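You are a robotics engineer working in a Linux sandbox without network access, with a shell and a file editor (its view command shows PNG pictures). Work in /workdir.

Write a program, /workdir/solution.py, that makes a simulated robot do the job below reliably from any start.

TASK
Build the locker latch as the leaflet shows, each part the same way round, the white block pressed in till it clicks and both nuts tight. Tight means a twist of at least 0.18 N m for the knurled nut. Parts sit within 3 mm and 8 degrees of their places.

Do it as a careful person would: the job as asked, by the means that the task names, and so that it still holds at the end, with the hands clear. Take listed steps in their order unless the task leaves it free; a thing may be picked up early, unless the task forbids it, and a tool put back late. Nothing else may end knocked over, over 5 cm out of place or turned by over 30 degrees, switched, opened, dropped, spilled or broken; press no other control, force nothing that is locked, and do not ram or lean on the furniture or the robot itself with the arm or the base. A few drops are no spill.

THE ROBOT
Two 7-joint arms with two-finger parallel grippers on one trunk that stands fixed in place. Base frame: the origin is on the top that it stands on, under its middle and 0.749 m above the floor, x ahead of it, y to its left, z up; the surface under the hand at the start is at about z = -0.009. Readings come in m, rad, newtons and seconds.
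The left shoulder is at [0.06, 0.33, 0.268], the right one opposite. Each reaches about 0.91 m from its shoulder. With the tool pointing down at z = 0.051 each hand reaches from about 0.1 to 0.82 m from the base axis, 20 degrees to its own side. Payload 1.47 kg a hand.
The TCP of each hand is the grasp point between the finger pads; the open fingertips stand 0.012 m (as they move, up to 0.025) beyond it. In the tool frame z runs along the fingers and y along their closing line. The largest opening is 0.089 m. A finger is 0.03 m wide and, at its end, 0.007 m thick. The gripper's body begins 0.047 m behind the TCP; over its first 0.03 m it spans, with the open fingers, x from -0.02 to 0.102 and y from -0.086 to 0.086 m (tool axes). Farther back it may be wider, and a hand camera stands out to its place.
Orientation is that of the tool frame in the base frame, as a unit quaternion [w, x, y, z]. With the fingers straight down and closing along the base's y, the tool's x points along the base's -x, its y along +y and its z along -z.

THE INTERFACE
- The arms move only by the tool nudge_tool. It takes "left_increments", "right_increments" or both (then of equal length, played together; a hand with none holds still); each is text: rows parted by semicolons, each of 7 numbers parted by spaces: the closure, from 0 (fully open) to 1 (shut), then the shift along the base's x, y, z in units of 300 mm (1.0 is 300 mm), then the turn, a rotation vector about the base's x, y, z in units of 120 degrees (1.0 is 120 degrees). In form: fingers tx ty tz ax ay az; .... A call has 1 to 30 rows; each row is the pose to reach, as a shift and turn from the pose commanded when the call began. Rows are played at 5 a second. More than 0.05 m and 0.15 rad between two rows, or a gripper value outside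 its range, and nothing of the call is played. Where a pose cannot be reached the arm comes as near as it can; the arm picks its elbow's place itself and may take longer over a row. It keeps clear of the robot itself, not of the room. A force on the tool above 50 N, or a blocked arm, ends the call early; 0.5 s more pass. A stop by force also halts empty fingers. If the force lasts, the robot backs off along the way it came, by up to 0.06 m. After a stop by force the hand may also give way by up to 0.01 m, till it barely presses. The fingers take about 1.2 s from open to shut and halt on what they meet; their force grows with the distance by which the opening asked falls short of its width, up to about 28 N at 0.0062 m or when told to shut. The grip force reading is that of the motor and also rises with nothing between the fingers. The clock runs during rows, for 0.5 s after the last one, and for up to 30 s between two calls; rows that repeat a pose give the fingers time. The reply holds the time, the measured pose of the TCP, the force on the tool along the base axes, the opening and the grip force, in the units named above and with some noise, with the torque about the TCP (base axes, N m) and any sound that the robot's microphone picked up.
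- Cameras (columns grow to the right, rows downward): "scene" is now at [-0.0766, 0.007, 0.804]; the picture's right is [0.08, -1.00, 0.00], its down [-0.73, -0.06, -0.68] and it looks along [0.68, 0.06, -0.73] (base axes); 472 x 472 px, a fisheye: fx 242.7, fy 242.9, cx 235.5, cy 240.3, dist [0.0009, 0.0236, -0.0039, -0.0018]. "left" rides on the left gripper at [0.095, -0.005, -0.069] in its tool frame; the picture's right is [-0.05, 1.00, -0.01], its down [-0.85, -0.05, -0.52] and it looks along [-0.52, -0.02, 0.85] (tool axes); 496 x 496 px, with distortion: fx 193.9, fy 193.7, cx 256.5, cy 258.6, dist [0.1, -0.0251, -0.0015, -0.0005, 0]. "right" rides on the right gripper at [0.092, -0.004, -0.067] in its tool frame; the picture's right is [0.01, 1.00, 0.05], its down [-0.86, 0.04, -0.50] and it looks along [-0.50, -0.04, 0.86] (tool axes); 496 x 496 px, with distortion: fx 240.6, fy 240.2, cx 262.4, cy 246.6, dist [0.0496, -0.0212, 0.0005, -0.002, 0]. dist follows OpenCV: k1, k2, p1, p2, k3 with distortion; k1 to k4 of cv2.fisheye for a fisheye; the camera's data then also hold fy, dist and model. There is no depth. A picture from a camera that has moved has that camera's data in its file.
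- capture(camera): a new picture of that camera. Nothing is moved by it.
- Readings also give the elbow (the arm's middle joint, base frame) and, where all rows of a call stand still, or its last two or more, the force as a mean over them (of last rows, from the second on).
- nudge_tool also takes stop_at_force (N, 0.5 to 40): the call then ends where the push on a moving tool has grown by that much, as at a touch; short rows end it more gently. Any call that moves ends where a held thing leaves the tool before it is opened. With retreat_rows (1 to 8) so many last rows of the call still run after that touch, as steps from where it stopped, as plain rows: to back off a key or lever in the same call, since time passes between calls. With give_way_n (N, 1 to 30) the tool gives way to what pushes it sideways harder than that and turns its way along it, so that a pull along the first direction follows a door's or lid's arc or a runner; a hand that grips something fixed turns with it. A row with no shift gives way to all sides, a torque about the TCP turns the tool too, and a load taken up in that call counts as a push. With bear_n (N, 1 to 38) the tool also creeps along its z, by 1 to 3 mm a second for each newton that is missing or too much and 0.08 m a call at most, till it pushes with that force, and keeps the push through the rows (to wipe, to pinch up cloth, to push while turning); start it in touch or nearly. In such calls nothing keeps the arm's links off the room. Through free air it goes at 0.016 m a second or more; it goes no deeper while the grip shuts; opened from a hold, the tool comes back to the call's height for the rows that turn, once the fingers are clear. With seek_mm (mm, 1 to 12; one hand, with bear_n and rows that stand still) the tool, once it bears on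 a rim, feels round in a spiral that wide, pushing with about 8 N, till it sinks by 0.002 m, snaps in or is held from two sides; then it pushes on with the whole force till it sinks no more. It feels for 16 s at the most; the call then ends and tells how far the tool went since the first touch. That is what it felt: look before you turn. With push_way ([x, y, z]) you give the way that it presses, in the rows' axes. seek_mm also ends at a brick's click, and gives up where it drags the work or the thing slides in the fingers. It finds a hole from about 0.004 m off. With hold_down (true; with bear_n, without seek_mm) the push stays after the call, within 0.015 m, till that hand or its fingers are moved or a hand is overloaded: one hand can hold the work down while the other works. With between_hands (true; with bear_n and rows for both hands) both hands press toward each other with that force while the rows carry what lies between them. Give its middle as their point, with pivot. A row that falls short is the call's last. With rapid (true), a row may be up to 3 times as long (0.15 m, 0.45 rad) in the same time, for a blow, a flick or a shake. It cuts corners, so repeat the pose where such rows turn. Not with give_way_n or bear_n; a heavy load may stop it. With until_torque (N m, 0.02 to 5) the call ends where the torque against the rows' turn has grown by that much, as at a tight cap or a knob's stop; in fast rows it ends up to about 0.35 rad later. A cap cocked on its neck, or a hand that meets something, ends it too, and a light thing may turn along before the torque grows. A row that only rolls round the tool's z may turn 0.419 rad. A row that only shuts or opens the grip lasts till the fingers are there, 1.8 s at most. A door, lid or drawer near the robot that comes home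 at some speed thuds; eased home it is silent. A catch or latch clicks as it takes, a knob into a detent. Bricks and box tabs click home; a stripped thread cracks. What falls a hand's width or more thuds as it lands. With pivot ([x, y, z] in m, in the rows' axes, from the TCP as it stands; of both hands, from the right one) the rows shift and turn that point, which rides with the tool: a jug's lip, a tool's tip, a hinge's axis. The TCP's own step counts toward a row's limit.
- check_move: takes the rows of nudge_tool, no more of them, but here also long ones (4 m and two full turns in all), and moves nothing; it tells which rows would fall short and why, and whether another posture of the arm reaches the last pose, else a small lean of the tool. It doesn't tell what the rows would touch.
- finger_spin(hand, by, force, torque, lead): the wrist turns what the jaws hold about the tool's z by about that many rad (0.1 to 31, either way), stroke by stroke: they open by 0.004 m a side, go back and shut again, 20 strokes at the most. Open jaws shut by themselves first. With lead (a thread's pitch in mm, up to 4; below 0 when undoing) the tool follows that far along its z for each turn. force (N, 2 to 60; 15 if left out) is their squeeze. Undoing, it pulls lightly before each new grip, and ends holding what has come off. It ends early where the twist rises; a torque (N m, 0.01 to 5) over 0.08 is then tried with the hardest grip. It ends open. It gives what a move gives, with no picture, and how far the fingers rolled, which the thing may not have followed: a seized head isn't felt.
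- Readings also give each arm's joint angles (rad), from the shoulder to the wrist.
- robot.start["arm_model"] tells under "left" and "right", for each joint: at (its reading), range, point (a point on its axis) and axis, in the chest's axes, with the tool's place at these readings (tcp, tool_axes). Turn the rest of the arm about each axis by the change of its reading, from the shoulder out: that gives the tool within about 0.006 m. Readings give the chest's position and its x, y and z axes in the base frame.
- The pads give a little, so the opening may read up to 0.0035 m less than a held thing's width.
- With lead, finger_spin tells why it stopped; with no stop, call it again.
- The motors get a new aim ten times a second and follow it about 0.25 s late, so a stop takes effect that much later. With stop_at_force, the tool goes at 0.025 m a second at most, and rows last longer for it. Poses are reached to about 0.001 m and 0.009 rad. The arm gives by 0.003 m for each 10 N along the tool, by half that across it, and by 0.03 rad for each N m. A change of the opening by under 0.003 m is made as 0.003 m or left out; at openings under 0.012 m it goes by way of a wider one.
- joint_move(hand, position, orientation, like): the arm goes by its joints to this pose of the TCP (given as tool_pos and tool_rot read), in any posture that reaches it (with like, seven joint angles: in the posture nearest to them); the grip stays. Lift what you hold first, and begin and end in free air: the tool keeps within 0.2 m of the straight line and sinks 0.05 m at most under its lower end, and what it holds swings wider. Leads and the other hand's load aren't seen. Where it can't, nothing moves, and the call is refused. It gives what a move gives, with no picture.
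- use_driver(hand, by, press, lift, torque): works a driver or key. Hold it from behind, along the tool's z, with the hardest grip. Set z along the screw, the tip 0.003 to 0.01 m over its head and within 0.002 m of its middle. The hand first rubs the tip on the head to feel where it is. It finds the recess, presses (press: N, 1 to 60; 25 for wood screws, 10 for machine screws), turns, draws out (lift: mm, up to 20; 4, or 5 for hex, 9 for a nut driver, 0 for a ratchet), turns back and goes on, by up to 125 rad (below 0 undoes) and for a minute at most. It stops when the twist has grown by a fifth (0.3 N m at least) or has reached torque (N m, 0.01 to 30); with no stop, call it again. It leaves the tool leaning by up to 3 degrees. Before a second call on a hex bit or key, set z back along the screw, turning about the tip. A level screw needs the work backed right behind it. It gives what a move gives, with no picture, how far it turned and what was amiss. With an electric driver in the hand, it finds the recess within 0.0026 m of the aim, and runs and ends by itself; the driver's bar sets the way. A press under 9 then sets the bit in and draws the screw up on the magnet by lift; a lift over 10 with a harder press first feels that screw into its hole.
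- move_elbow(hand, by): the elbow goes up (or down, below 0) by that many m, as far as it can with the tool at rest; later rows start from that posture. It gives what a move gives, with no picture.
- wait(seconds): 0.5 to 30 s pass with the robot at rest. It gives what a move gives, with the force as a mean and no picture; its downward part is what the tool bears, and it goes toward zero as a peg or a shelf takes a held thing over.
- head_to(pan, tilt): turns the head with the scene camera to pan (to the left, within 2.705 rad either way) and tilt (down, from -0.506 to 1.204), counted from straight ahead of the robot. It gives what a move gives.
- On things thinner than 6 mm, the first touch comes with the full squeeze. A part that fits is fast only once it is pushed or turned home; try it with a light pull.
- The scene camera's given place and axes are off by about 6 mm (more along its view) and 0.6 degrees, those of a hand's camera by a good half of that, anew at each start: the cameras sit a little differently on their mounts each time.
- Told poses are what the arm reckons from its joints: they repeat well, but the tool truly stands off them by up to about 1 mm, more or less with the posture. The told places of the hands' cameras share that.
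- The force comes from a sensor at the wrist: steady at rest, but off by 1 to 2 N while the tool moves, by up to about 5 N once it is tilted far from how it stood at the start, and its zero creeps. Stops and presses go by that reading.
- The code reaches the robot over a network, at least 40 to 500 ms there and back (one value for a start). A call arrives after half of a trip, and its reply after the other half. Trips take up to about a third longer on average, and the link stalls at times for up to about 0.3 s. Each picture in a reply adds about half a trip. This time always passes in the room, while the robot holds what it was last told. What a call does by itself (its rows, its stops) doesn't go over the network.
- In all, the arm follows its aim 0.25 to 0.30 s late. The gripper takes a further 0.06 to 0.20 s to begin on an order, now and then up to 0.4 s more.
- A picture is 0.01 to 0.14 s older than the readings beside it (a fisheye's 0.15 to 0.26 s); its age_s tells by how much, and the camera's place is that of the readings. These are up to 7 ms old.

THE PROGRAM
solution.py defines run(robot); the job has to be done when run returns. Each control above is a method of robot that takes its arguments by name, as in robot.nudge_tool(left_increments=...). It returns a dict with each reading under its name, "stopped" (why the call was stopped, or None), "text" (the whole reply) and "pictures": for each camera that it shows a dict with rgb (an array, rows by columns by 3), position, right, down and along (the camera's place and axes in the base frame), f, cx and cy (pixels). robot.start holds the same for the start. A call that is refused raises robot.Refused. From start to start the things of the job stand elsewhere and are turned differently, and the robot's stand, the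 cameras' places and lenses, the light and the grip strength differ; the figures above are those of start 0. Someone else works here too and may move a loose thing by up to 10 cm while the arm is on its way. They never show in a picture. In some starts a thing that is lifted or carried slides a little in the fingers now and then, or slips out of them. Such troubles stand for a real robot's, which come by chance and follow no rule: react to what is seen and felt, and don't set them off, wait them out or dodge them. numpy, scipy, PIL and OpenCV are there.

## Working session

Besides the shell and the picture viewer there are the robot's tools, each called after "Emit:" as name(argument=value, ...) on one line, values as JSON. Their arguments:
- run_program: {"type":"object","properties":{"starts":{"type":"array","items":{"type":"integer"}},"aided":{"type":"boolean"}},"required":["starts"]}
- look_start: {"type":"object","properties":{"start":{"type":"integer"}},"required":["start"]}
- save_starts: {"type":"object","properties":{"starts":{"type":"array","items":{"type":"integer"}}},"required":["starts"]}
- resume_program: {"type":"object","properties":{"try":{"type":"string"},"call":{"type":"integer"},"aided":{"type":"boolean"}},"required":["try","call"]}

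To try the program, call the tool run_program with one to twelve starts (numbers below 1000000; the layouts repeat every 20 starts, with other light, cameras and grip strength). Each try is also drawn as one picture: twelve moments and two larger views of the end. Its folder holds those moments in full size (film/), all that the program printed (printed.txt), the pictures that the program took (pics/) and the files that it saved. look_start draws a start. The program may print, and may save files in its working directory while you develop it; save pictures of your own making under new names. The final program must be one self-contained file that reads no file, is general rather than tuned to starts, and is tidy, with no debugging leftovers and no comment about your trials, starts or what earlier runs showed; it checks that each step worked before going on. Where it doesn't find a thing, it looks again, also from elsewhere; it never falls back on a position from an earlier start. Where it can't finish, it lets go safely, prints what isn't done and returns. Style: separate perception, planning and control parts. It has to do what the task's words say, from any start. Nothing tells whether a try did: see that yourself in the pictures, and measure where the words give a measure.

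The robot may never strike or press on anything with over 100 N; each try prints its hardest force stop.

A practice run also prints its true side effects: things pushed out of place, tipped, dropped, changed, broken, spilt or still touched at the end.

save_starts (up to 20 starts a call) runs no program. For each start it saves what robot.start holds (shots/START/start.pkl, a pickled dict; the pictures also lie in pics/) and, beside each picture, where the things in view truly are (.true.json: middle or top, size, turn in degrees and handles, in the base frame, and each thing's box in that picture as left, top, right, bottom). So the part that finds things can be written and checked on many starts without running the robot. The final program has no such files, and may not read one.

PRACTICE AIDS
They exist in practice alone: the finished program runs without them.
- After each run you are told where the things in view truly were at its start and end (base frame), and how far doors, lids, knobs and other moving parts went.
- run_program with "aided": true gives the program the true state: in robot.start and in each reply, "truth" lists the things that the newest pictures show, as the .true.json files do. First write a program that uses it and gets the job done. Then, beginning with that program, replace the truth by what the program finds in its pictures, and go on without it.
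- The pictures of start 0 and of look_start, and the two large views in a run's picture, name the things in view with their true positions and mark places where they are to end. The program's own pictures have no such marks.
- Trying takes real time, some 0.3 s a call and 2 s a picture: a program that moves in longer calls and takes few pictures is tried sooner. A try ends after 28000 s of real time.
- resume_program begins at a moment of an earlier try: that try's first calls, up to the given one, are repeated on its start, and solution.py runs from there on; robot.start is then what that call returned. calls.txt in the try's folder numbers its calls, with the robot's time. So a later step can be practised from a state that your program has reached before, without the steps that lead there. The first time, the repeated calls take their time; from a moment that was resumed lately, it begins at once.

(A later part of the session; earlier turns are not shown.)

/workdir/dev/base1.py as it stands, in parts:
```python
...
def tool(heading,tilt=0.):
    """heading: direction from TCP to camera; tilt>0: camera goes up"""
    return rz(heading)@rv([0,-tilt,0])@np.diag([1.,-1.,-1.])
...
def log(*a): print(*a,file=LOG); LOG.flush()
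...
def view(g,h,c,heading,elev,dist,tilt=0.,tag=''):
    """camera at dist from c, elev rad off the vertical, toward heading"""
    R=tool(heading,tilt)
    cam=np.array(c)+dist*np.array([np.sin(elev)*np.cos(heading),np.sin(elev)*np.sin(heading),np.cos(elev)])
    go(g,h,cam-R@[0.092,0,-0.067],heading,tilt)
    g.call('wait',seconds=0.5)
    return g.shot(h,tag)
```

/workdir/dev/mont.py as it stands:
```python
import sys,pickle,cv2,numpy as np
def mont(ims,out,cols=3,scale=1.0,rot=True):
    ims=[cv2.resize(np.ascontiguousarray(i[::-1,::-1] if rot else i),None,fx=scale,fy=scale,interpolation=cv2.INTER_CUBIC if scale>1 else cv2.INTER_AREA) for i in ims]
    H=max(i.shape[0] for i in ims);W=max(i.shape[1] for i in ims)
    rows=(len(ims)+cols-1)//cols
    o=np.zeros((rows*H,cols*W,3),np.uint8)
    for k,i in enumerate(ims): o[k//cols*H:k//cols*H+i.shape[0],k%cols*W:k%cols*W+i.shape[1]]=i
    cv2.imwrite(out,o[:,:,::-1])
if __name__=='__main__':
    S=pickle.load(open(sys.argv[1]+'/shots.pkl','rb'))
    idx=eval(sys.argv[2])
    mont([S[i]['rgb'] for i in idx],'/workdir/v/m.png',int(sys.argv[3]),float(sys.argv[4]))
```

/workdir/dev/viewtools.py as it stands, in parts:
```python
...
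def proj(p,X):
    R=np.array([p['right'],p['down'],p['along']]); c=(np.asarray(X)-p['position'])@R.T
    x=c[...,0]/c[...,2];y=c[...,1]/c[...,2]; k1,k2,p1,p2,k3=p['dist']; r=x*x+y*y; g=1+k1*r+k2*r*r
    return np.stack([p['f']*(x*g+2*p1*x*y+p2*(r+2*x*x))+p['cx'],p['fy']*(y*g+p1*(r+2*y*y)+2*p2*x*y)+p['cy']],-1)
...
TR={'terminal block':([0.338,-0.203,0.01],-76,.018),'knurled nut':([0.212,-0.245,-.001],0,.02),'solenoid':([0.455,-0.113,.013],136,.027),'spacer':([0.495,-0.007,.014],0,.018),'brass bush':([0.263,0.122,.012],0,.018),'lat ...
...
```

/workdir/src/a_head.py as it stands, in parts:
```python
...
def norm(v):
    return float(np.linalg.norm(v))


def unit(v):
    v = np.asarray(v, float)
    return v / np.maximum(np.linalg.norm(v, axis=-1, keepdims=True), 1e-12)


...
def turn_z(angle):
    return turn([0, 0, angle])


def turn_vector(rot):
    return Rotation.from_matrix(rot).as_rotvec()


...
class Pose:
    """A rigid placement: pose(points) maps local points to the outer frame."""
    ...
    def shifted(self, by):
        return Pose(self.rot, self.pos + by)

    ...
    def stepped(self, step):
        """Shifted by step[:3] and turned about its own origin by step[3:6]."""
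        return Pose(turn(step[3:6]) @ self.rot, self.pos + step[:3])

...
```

View /workdir/v/m.png

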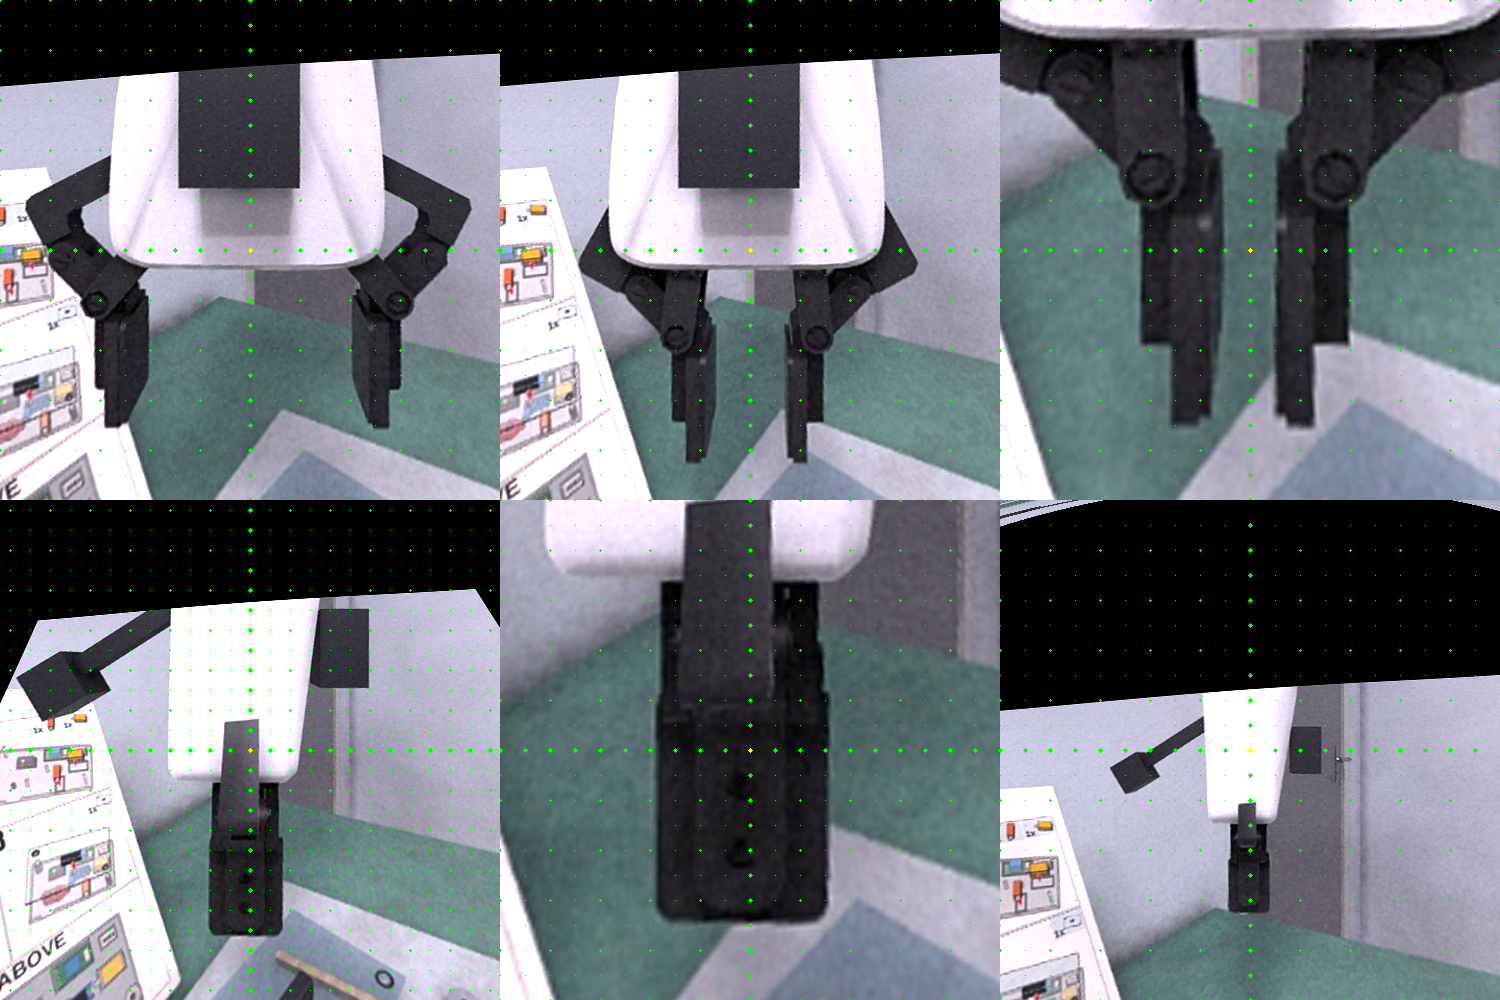

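View /workdir/v/m2.png

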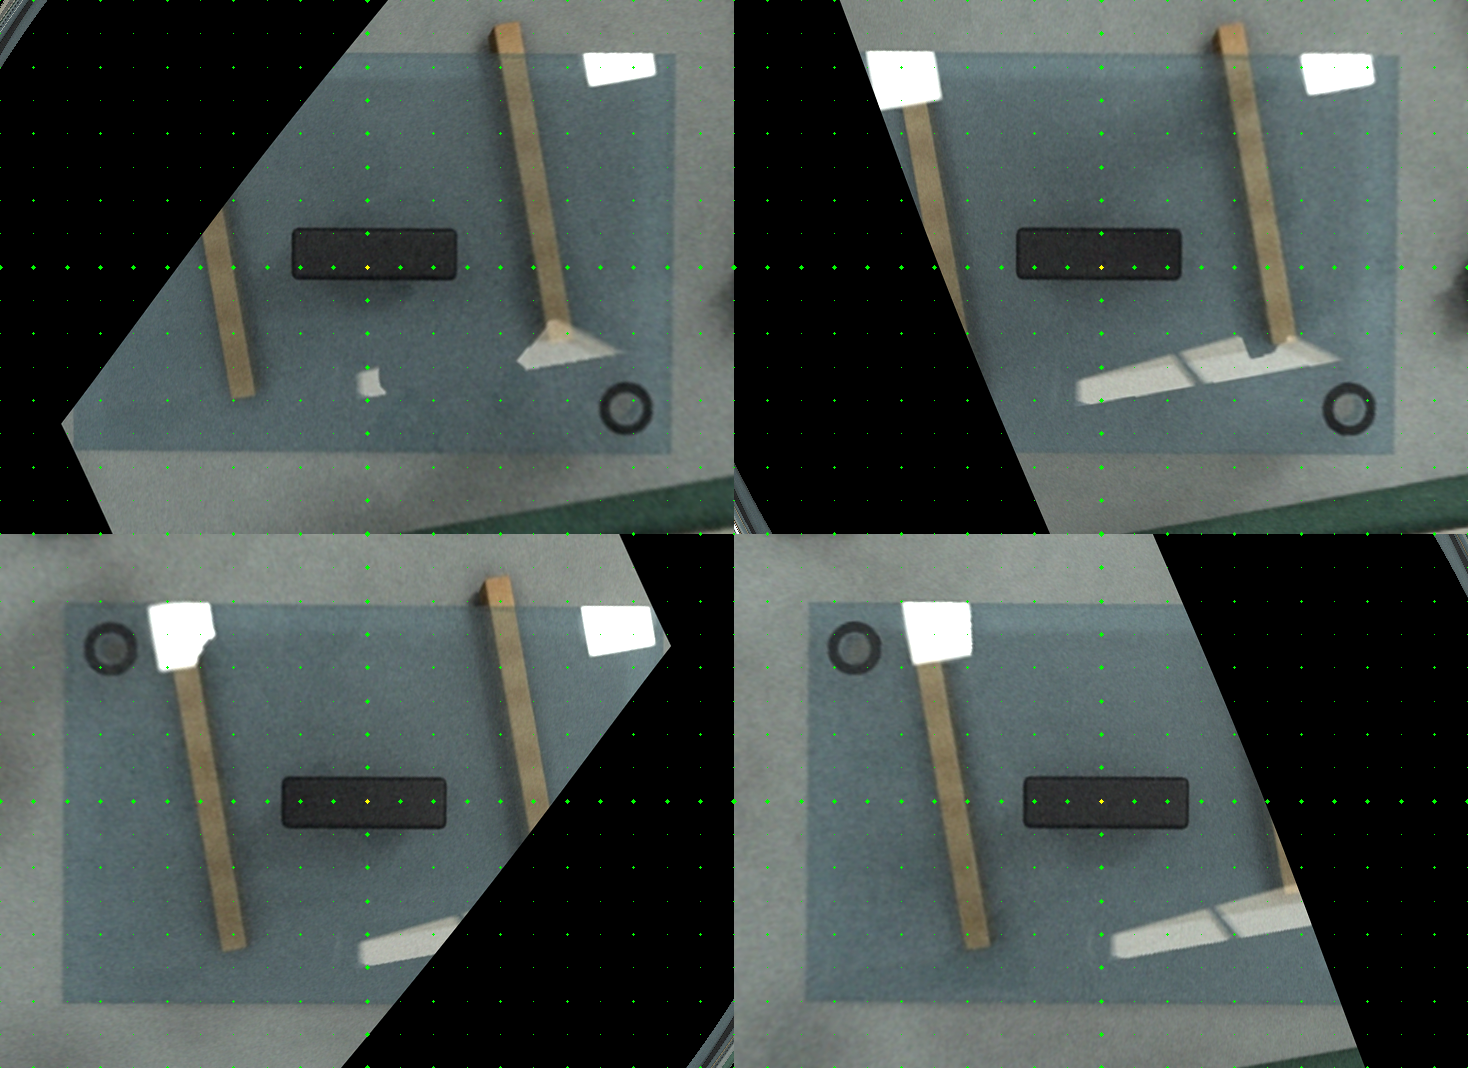

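```bash
cd /workdir; cat > src/b_solids.py <<'E'


# =============================================================================
# Shapes
# =============================================================================

class Solid:
    """A convex piece of one material, given by its corners in millimetres."""

    def __init__(self, material, corners):
        self.material = material
        self.corners = np.array(corners, float) * MM
        self.hull = ConvexHull(self.corners)
        equations = self.hull.equations
        first = (equations[:, :3] @ equations[:, :3].T > 1 - 1e-9).argmax(axis=1)
        self.planes = equations[np.unique(first)]
        self.face_of = first

    def edges(self):
        """Yields each edge as its two ends and the normals on its two sides."""
        hull = self.hull
        for i, neighbours in enumerate(hull.neighbors):
            for k, j in enumerate(neighbours):
                if j > i and self.face_of[i] != self.face_of[j]:
                    a, b = self.corners[np.delete(hull.simplices[i], k)]
                    yield a, b, hull.equations[i, :3], hull.equations[j, :3]

    def depth(self, points):
        """How far points lie inside; below zero outside."""
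        return -(points @ self.planes[:, :3].T + self.planes[:, 3]).max(axis=1)


def box(material, x, y, z):
    """A box from three ranges; a single number stands for plus and minus it."""
    spans = [(-s, s) if np.isscalar(s) else s for s in (x, y, z)]
    return Solid(material, list(itertools.product(*spans)))


def prism(material, outline, z):
    return Solid(material, [(x, y, h) for x, y in outline for h in z])


def lathe(material, profile, at=(0, 0, 0), axis=2, sides=20):
    """A turned piece from (radius, place along the axis) pairs."""
    angles = np.arange(sides) * 2 * np.pi / sides
    swell = 3 / (1 + 2 * np.cos(np.pi / sides))
    corners = [(r * swell * np.cos(a), r * swell * np.sin(a), h)
               for r, h in profile for a in angles]
    return Solid(material, np.roll(corners, axis - 2, axis=1) + at)


def rod(material, radius, span, at=(0, 0, 0), axis=2):
    return lathe(material, [(radius, h) for h in span], at, axis)


class Shape:
    """A union of solids, with sample points along its edges."""

    def __init__(self, solids, spacing=1.2 * MM):
        self.solids = solids
        self.corners = np.vstack([s.corners for s in solids])
        self.planes = np.vstack([s.planes for s in solids])
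        self.first_plane = np.cumsum([0] + [len(s.planes) for s in solids[:-1]])
        low, high = self.corners.min(axis=0), self.corners.max(axis=0)
        self.middle, self.size = (low + high) / 2, high - low
        self.radius = np.linalg.norm(self.corners - self.middle, axis=1).max()
        samples = np.vstack([self._edge_samples(i, spacing) for i in range(len(solids))])
        self.points, self.tangents, self.side_a, self.side_b = np.split(samples[:, :12], 4, axis=1)
        self.lengths, self.owner = samples[:, 12], samples[:, 13].astype(int)
        self.sharp = (self.side_a * self.side_b).sum(axis=1) < np.cos(40 * DEG)

    def _edge_samples(self, index, spacing):
        solid, rows = self.solids[index], []
        for a, b, side_a, side_b in solid.edges():
            count = max(1, round(norm(b - a) / spacing))
            for f in (np.arange(count) + 0.5) / count:
                rows.append(np.r_[a + f * (b - a), unit(b - a), side_a, side_b,
                                  norm(b - a) / count, index])
        rows = np.array(rows)
        for other in self.solids:
            if other is not solid:
                slack = -0.01 * MM if other.material == solid.material else 0.01 * MM
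                rows = rows[other.depth(rows[:, :3]) < slack]
        return rows

    def cast(self, origins, rays, shrink=0.0):
        """For each ray, how far along it the shape begins (or inf) and with which solid."""
        normals = self.planes[:, :3].T.astype(np.float32)
        rate = rays.astype(np.float32) @ normals
        rate[rate == 0] = 1e-12
        reach = -(origins @ normals + self.planes[:, 3] + shrink).astype(np.float32) / rate
        entering = rate < 0
        enter = np.maximum.reduceat(np.where(entering, reach, -np.inf), self.first_plane, axis=1)
        leave = np.minimum.reduceat(np.where(entering, np.inf, reach), self.first_plane, axis=1)
        enter[(enter > leave) | (leave < 0)] = np.inf
        return enter.min(axis=1), enter.argmin(axis=1)

    def visible_edges(self, eye):
        """Indices of the edge samples that show from this point of its own frame."""
        rays = self.points - eye
        front_a = (rays * self.side_a).sum(axis=1) < 0
        front_b = (rays * self.side_b).sum(axis=1) < 0
        shown = np.flatnonzero((front_a != front_b) | (front_a & self.sharp))
        return shown[self.cast(eye, rays[shown], 0.02 * MM)[0] > 1]

    def depth(self, points):
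        return np.max([s.depth(points) for s in self.solids], axis=0)
E
cat > src/d_camera.py <<'E'


# =============================================================================
# Perception: cameras
# =============================================================================

def sample(image, pixels):
    """Bilinear samples of an image at an array of (column, row) places."""
    places = np.asarray(pixels, np.float32).reshape(-1, 2)
    count, width = len(places), 1024
    padded = np.zeros((count // width + 1, width, 2), np.float32)
    padded.reshape(-1, 2)[:count] = places
    values = cv2.remap(image, padded, None, cv2.INTER_LINEAR, borderMode=cv2.BORDER_REPLICATE)
    values = values.reshape((-1,) + image.shape[2:])[:count]
    return values.reshape(np.shape(pixels)[:-1] + image.shape[2:])


def log_colours(rgb):
    """Log brightness, red against green and yellow against blue.

    A shadow moves only the first; a colour cast adds a constant to each.
    """
    mix = np.array([[1 / 3, 1, 0.5], [1 / 3, -1, 0.5], [1 / 3, 0, -1]], np.float32)
    return np.log(np.asarray(rgb, np.float32) + 12) @ mix


class View:
    """One picture with its camera.

    `mount` is the camera's true place in the frame of its told one. All views
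    of a camera share it, so a better calibration reaches older pictures too.
    """

    def __init__(self, picture, mount):
        self.rgb = np.asarray(picture["rgb"], np.float32)
        self.focal = np.array([picture["f"], picture.get("fy", picture["f"])], float)
        self.centre = np.array([picture["cx"], picture["cy"]], float)
        self.fisheye = picture.get("model") == "fisheye"
        self.dist = np.array(picture.get("dist", np.zeros(5)), float)
        u, _, vt = np.linalg.svd(np.array([picture[k] for k in ("right", "down", "along")]).T)
        self.told = Pose(u @ vt, picture["position"])
        self.mount = mount
        self.clear = np.zeros(self.rgb.shape[:2], np.uint8)
        self.clear[3:-3, 3:-3] = 1

    @property
    def pose(self):
        return self.told @ Pose().stepped(self.mount)

    def project(self, points):
        local = self.pose.local(points)
        if self.fisheye:
            radius = np.hypot(local[..., 0], local[..., 1]) + 1e-12
            angle = np.arctan2(radius, local[..., 2])
            bent = angle * np.polyval(np.r_[self.dist[3::-1], 1], np.minimum(angle, 1.4) ** 2)
            return local[..., :2] * (bent / radius)[..., None] * self.focal + self.centre
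        k1, k2, p1, p2, k3 = self.dist
        ahead = np.maximum(local[..., 2], 1e-3)
        x, y = local[..., 0] / ahead, local[..., 1] / ahead
        r2 = x * x + y * y
        inside = r2 < 3.5
        r2 = np.minimum(r2, 3.5)
        gain = 1 + r2 * (k1 + r2 * (k2 + r2 * k3))
        bent = np.stack([x * gain + inside * (2 * p1 * x * y + p2 * (r2 + 2 * x * x)),
                         y * gain + inside * (2 * p2 * x * y + p1 * (r2 + 2 * y * y))], axis=-1)
        return bent * self.focal + self.centre

    def rays(self, pixels):
        """Unit directions in the base frame through these pixels."""
        bent = ((np.asarray(pixels, float) - self.centre) / self.focal).reshape(-1, 1, 2)
        if self.fisheye:
            straight = cv2.fisheye.undistortPoints(bent, np.eye(3), self.dist[:4])
        else:
            straight = cv2.undistortPointsIter(bent, np.eye(3), self.dist, None, None,
                                               (cv2.TERM_CRITERIA_COUNT, 15, 0))
        local = np.c_[straight.reshape(-1, 2), np.ones(len(bent))]
        return unit(local @ self.pose.rot.T).reshape(np.shape(pixels)[:-1] + (3,))

    def on_level(self, pixels, height):
        """Where the rays through these pixels meet a level plane."""
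        rays, eye = self.rays(pixels), self.pose.pos
        return eye + rays * (height - eye[2]) / np.minimum(rays[..., 2:], -1e-3)

    def sees(self, pixels):
        """Which pixels lie in the picture and aren't hidden by the robot."""
        top = np.array(self.clear.shape[::-1]) - 1
        index = np.clip(np.rint(pixels), 0, top).astype(int)
        return self.clear[index[..., 1], index[..., 0]] > 0

    def hide(self, corners):
        """Marks the picture of a convex body as hidden."""
        corners = corners[self.pose.local(corners)[:, 2] > 5 * MM]
        if len(corners) > 2:
            pixels = np.clip(self.project(corners), -3000, 3000)
            cv2.fillConvexPoly(self.clear, cv2.convexHull(np.rint(pixels).astype(np.int32)), 0)

    def pixel_size(self, point):
        """The width that one pixel covers at this point."""
        ray = point - self.pose.pos
        side = unit(np.cross(ray, self.pose.rot[:, 1])) * MM
        return MM / max(norm(self.project(point + side) - self.project(point)), 1e-6)


# =============================================================================
# Perception: fitting shapes to the edges in pictures
# =============================================================================

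class EdgeMatch:
    """The visible edge samples of a placed shape, paired with edges in one view."""

    def __init__(self, view, shape, pose, scale, reach, screens=()):
        eye = view.pose.pos
        index = shape.visible_edges(pose.local(eye) / scale)
        world = pose(shape.points[index] * scale)
        pixels = view.project(world)
        along = view.project(world + shape.tangents[index] @ pose.rot.T * 0.1 * MM) - pixels
        normals = unit(along)[:, ::-1] * [1, -1]
        shown = view.sees(pixels + normals) & view.sees(pixels - normals)
        for screen, place in screens:
            start = place.local(eye) / scale
            shown &= screen.cast(start, place.local(world) / scale - start, -1.0 * MM)[0] > 1
        self.view, self.index = view, index[shown]
        self.points, self.normals = shape.points[self.index], normals[shown]
        self.lengths = (shape.lengths[index] * np.linalg.norm(along, axis=1) / (0.1 * MM))[shown]
        self.offsets, self.strength = self._search(pixels[shown], unit(along[shown]), reach)
        self.targets = pixels[shown] + self.normals * self.offsets[:, None]
        self.weights = self.strength * np.minimum(self.lengths, 3) / 3

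    def _search(self, pixels, along, reach):
        """The best edge across each sample: its offset and a strength from 0 to 1."""
        steps = np.arange(-np.ceil(reach) - 1.5, np.ceil(reach) + 1.6, 0.5)
        lines = pixels[:, None] + steps[:, None] * self.normals[:, None]
        rgb = sum(sample(self.view.rgb, lines + along[:, None] * k) for k in (-1.3, 0, 1.3)) / 3
        change = rgb[:, 3:-1] + rgb[:, 4:] - rgb[:, 1:-3] - rgb[:, :-4]
        mean = rgb.mean(axis=1, keepdims=True) + 25
        shade = (change * unit(mean)).sum(axis=2) ** 2
        slope = np.sqrt(shade + 3 * np.maximum((change ** 2).sum(axis=2) - shade, 0))
        slope /= np.linalg.norm(mean, axis=2)
        left, middle, right, steps = slope[:, :-2], slope[:, 1:-1], slope[:, 2:], steps[3:-3]
        peaks = middle * (middle >= left) * (middle > right)
        best = (peaks * np.exp(-0.5 * (steps / (0.7 * reach)) ** 2)).argmax(axis=1)
        pick = np.arange(len(best)), best
        bend = np.minimum(left[pick] + right[pick] - 2 * middle[pick], -1e-6)
        fine = np.clip(0.25 * (left[pick] - right[pick]) / bend, -0.3, 0.3)
        contrast = np.maximum(peaks[pick] - 0.04, 0) ** 2
        return steps[best] + fine, contrast / (contrast + 0.06 ** 2)

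    def misses(self, pose, scale):
        """How many pixels each sample lies off its edge with the shape at this pose."""
        pixels = self.view.project(pose(self.points * scale))
        return ((pixels - self.targets) * self.normals).sum(axis=1)

    def agreement(self):
        """For each sample, from 0 to 1, how surely an edge lies on it."""
        return self.strength * np.exp(-0.5 * (self.offsets / 0.8) ** 2)


def edge_support(matches):
    """The share of the visible edges' length that lies on edges in the pictures."""
    total = sum(m.lengths.sum() for m in matches)
    return float(sum(m.lengths @ m.agreement() for m in matches) / max(total, 1e-6))


def robust_solve(misses, weights, start, spread, tolerance):
    """Gauss-Newton on weighted misses with outliers, each unknown held near zero by its spread."""
    free = np.flatnonzero(spread > 0)
    base = misses(start)
    probes = 1e-5 * np.eye(len(start))[free]
    slopes = np.stack([misses(start + p) - base for p in probes], axis=1) / 1e-5 * spread[free]
    step = np.zeros(len(free))
    for _ in range(5):
        trust = weights / (1 + ((base + slopes @ step) / tolerance) ** 2) ** 2
        system = slopes.T @ (slopes * trust[:, None]) + np.eye(len(free))
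        step = -np.linalg.solve(system, slopes.T @ (trust * base) + start[free] / spread[free])
    result = start.copy()
    result[free] += step * spread[free]
    return result


def fit_pose(views, shape, pose, scale, spread, reaches=(4, 2.5, 1.5), screens=(), axes=None):
    """Moves a shape onto its edges in the views; gives its pose and the edge support.

    `spread` says how far it may shift along and turn about the `axes`.
    """
    axes = np.eye(3) if axes is None else axes
    pivot = Pose(axes, pose(shape.middle * scale))
    rest = pivot.inv() @ pose
    step, spread = np.zeros(6), np.asarray(spread, float)

    def placed(step):
        return pivot @ Pose().stepped(step) @ rest

    for reach in reaches:
        matches = [EdgeMatch(v, shape, placed(step), scale, reach, screens) for v in views]
        step = robust_solve(lambda s: np.concatenate([m.misses(placed(s), scale) for m in matches]),
                            np.concatenate([m.weights for m in matches]), step, spread, 0.6 * reach)
    pose = placed(step)
    return pose, edge_support([EdgeMatch(v, shape, pose, scale, 1.5, screens) for v in views])
E
cat > dev/fitmodels.py <<'E'
import sys,re,pickle; sys.path.insert(0,'/workdir/dev')
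for f in ('a_head','b_solids','d_camera'): exec(open(f'/workdir/src/{f}.py').read())
from viewtools import mont,TR
np.set_printoptions(precision=2,suppress=True,linewidth=170)
S=pickle.load(open('/workdir/runs/008_start24/shots.pkl','rb'))
MO={'left':np.array([5.336,-2.743,0.437,-4.81,-6.162,-0.786])/1000,'right':np.zeros(6)}
def mk(p):
    v=View(p,MO[p['cam']]); q=p['st'][p['cam']+'_tool_rot']; v.tool=Pose(Rotation.from_quat(q[1:]+q[:1]).as_matrix(),p['st'][p['cam']+'_tool_pos']); v.tag=p['tag']; v.cam=p['cam']
    for s in(1,-1): v.hide(v.tool(box('x',20,(s*38,s*75),(-60,16)).corners))
    return v
def overlay(v,shape,pose,scale,n=400,gain=1.5):
    m=EdgeMatch(v,shape,pose,scale,1.5); px=v.project(pose(m.points*scale)); al=v.project(pose(shape.corners*scale)).clip(0,496); lo,hi=al.min(0),al.max(0); c=(lo+hi)/2; k=n/((hi-lo).max()*1.15+6)
    A=np.array([[k,0,n/2-k*c[0]],[0,k,n/2-k*c[1]]]); im=np.clip(cv2.warpAffine(v.rgb,A,(n,n),flags=cv2.INTER_CUBIC)*gain,0,255).astype(np.uint8)
    for p,a in zip(px*k+A[:,2],m.agreement()): cv2.circle(im,(int(p[0]*16),int(p[1]*16)),14,(0,255,0) if a>0.4 else (255,0,255),-1,cv2.LINE_AA,4)
    return im
def sens(build,P,shape):
    """d(sample points)/d(param) through the corner displacement of each solid"""
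    out=[]; bary=[]
    for pt,t,o in zip(shape.points,shape.tangents,shape.owner):
        d=shape.solids[o].corners-pt; s=d@t; off=np.linalg.norm(d-s[:,None]*t,axis=1)
        a=np.argmin(off+(s>0)); b=np.argmin(off+(s<0)); base=sum(len(x.corners) for x in shape.solids[:o])
        bary.append((base+a,base+b,-s[a]/(s[b]-s[a])))
    a,b,f=np.array(bary).T; a=a.astype(int); b=b.astype(int)
    for k in P:
        Q=dict(P); Q[k]+=0.01; dc=(np.vstack([s.corners for s in build(type('o',(),Q))])-shape.corners)/(0.01*MM)
        out.append(dc[a]*(1-f[:,None])+dc[b]*f[:,None])
    return np.array(out)
def fitmodel(build,P,views,pose,scale,pspread,mount=False,sscale=0,reaches=(5,3,2,1.5,1.5),jit=0.4,ps=1.0):
    P=dict(P); n=len(P); cams=list(MO); J=np.zeros((len(views),3))
    for reach in reaches:
        shape=Shape(build(type('o',(),P))); D=sens(build,P,shape)
        ms=[EdgeMatch(v,shape,pose.shifted(j),scale,reach) for v,j in zip(views,J)]; M0={c:MO[c].copy() for c in cams}
        def miss(x):
            for i,c in enumerate(cams): MO[c][:]=x[7+6*i:13+6*i]
            pts=shape.points+np.tensordot(x[19:19+n],D,1); ps_=pose.stepped(x[:6]); r=[]
            for m,j in zip(ms,x[19+n:].reshape(-1,3)): m.points=pts[m.index]; r.append(m.misses(ps_.shifted(j),scale+x[6]))
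            return np.concatenate(r)
        sp=np.r_[pspread,sscale,([.004]*3+[.008]*3)*2 if mount else [0]*12,[ps*MM if reach<4 else 0]*n,[jit*MM]*J.size]
        x=robust_solve(miss,np.concatenate([m.weights for m in ms]),np.r_[np.zeros(7),*M0.values(),np.zeros(n),J.ravel()],sp,0.6*reach); r=miss(x)
        pose=pose.stepped(x[:6]); scale+=x[6]; J=x[19+n:].reshape(-1,3)
        for k,d in zip(P,x[19:]): P[k]+=d/MM
    shape=Shape(build(type('o',(),P)))
    print('pose',pose.pos*1000,turn_vector(pose.rot@turn_z(-pose.yaw))*1000,round(pose.yaw/DEG,2),'scale %.4f med %.2f'%(scale,np.median(np.abs(r))),'jit',J.std(0)*1000)
    print('  ',{k:round(float(v),2) for k,v in P.items()})
    return shape,pose,scale,J,P
def pocket(x,y,a,b,w,z0,z1):
    return [box('black',(x-a-w,x+a+w),(y+s*b,y+s*(b+w)),(z0,z1)) for s in(1,-1)]+[box('black',(x+s*a,x+s*(a+w)),(y-b-w,y+b+w),(z0,z1)) for s in(1,-1)]
if __name__=='__main__':
    V=[mk(p) for p in S if p['tag']=='latch case']
    def case(p):
        o=pocket(p.sx,p.sy,p.sa,p.sb,p.w,p.z0,p.z1)+pocket(p.rx,p.ry,p.ra,p.rb,p.w,p.z0,p.rz)+pocket(p.tx,p.ty,p.ta,p.tb,p.w,p.z0,p.tz)+pocket(p.ox,p.oy,p.oa,p.ob,p.w,p.z0,p.oz)+pocket(p.ex,p.ey,p.ea,p.eb,p.w,p.z0,p.ez)
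        def pin(m,x,y,r,h,c): return lathe(m,[(r,p.z0),(r,h-1.5),(r-c,h)],(x,y,0))
        o+=[pin('steel',p.p1x,p.p1y,p.pr,p.ph,p.pc),pin('steel',p.p2x,p.p2y,p.pr,p.ph,p.pc),pin('steel',p.gx,p.gy,p.gr,p.gh,p.pc),pin('black',p.bx,p.by,p.br,p.bh,p.pc),pin('steel',p.ux,p.uy,p.ur,p.uh,p.uc),pin('steel',p.vx,p.vy,p.ur,p.uh,p.uc)]
        o+=[Solid('wood',s.corners/MM) for s in pocket(p.jx,p.jy,p.ja,p.jb,p.jw,0,p.jz)]
        return o
    P=dict(sx=-40,sy=24,sa=14.8,sb=8.8,w=2.1,z0=3,z1=7,rx=16,ry=40,ra=23.8,rb=12.8,rz=7,tx=66,ty=40,ta=11.6,tb=7.1,tz=7,ox=60,oy=2,oa=18.8,ob=10.8,oz=7,ex=22,ey=-38,ea=6.8,eb=16.8,ez=7,p1x=-2,p1y=0,p2x=-36,p2y=-28,pr=2.8,ph=23,pc=.7,gx=24,gy=0,gr=2.6,gh=17,bx=-59,by=-28,br=3.3,bh=13,ux=-76,uy=46,vx=76,vy=-46,ur=2.8,uh=41,uc=.7,jx=0,jy=0,ja=91,jb=61,jw=7,jz=8)
    pose=Pose(turn_z(-84*DEG),[0.33,-0.025,0.0035])
    shape,pose,scale,J,P=fitmodel(case,P,V,pose,0.96,[.003]*3+[0,0,.03],True,0.0,(14,10,7,5,4,3,2),jit=0.0)
    shape,pose,scale,J,P=fitmodel(case,P,V,pose,0.96,[.003]*3+[0,0,.03],True,0.0,(3,2,1.5,1.5),jit=0.2)
    print({k:v*1000 for k,v in MO.items()}); print(J.T*1000); pickle.dump(MO,open('/workdir/dev/mo24.pkl','wb'))
    mont([overlay(V[i],shape,pose.shifted(J[i]),scale,800) for i in (1,15)],'/workdir/v/m.png',2,1,False)
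E
time python3 dev/fitmodels.py
```

```text
pose [329.88 -25.02   5.48] [0. 0. 0.] -83.89 scale 0.9600 med 0.45 jit [0. 0. 0.]
   {'sx': -40.12, 'sy': 24.05, 'sa': 14.4, 'sb': 8.27, 'w': 2.92, 'z0': 2.88, 'z1': 4.02, 'rx': 15.91, 'ry': 39.98, 'ra': 23.36, 'rb': 12.29, 'rz': 3.8, 'tx': 65.99, 'ty': 39.97, 'ta': 11.35, 'tb': 6.84, 'tz': 4.89, 'ox': 59.96, 'oy': 1.99, 'oa': 18.36, 'ob': 10.38, 'oz': 5.33, 'ex': 22.08, 'ey': -37.94, 'ea': 6.34, 'eb': 16.36, 'ez': 5.06, 'p1x': -1.97, 'p1y': -0.1, 'p2x': -35.83, 'p2y': -28.05, 'pr': 2.83, 'ph': 23.95, 'pc': 0.76, 'gx': 24.15, 'gy': -0.02, 'gr': 2.57, 'gh': 14.6, 'bx': -59.04, 'by': -28.0, 'br': 3.68, 'bh': 14.01, 'ux': -75.96, 'uy': 45.94, 'vx': 75.88, 'vy': -45.87, 'ur': 2.82, 'uh': 39.29, 'uc': 0.87, 'jx': -0.04, 'jy': 0.06, 'ja': 90.16, 'jb': 60.21, 'jw': 7.91, 'jz': 7.02}
pose [329.65 -25.14   6.  ] [ 0.  0. -0.] -83.87 scale 0.9600 med 0.21 jit [0.43 0.25 0.1 ]
   {'sx': -40.0, 'sy': 24.05, 'sa': 14.22, 'sb': 8.29, 'w': 2.9, 'z0': 2.55, 'z1': 2.88, 'rx': 15.9, 'ry': 39.99, 'ra': 23.38, 'rb': 12.25, 'rz': 2.66, 'tx': 65.9, 'ty': 39.96, 'ta': 11.22, 'tb': 6.84, 'tz': 4.06, 'ox': 59.91, 'oy': 1.97, 'oa': 18.23, 'ob': 10.39, 'oz': 3.01, 'ex': 22.08, 'ey': -38.03, 'ea': 6.3, 'eb': 16.25, 'ez': 2.7, 'p1x': -2.02, 'p1y': 0.03, 'p2x': -35.92, 'p2y': -27.89, 'pr': 2.96, 'ph': 24.25, 'pc': 0.99, 'gx': 23.98, 'gy': -0.01, 'gr': 2.76, 'gh': 14.79, 'bx': -58.89, 'by': -27.94, 'br': 3.54, 'bh': 15.1, 'ux': -75.9, 'uy': 45.9, 'vx': 75.98, 'vy': -45.97, 'ur': 2.85, 'uh': 38.9, 'uc': 0.92, 'jx': -0.01, 'jy': -0.07, 'ja': 90.12, 'jb': 60.15, 'jw': 7.91, 'jz': 6.79}
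{'left': array([ 5.3 , -2.03, -0.15, -3.35, -6.86, -1.06]), 'right': array([-2.04, -1.51,  4.4 ,  0.85, -4.16, -5.58])}
[[ 0.35  0.7   0.64  0.3   0.09  0.27  0.19  0.2   0.25  0.13  0.29  0.05  0.19 -0.03 -0.49 -0.78 -0.57 -0.63 -0.77 -0.37]
 [-0.09  0.22  0.32  0.33  0.23 -0.18  0.17  0.07  0.19  0.31  0.16  0.19 -0.07  0.12 -0.44 -0.37 -0.4  -0.26 -0.24 -0.25]
 [ 0.1  -0.06  0.05 -0.06  0.08 -0.09  0.07 -0.12 -0.21 -0.13 -0.05  0.21  0.17  0.05  0.06  0.01 -0.01 -0.05 -0.06  0.06]]
real	0m15.588s
user	0m24.192s
sys	0m0.784s
```

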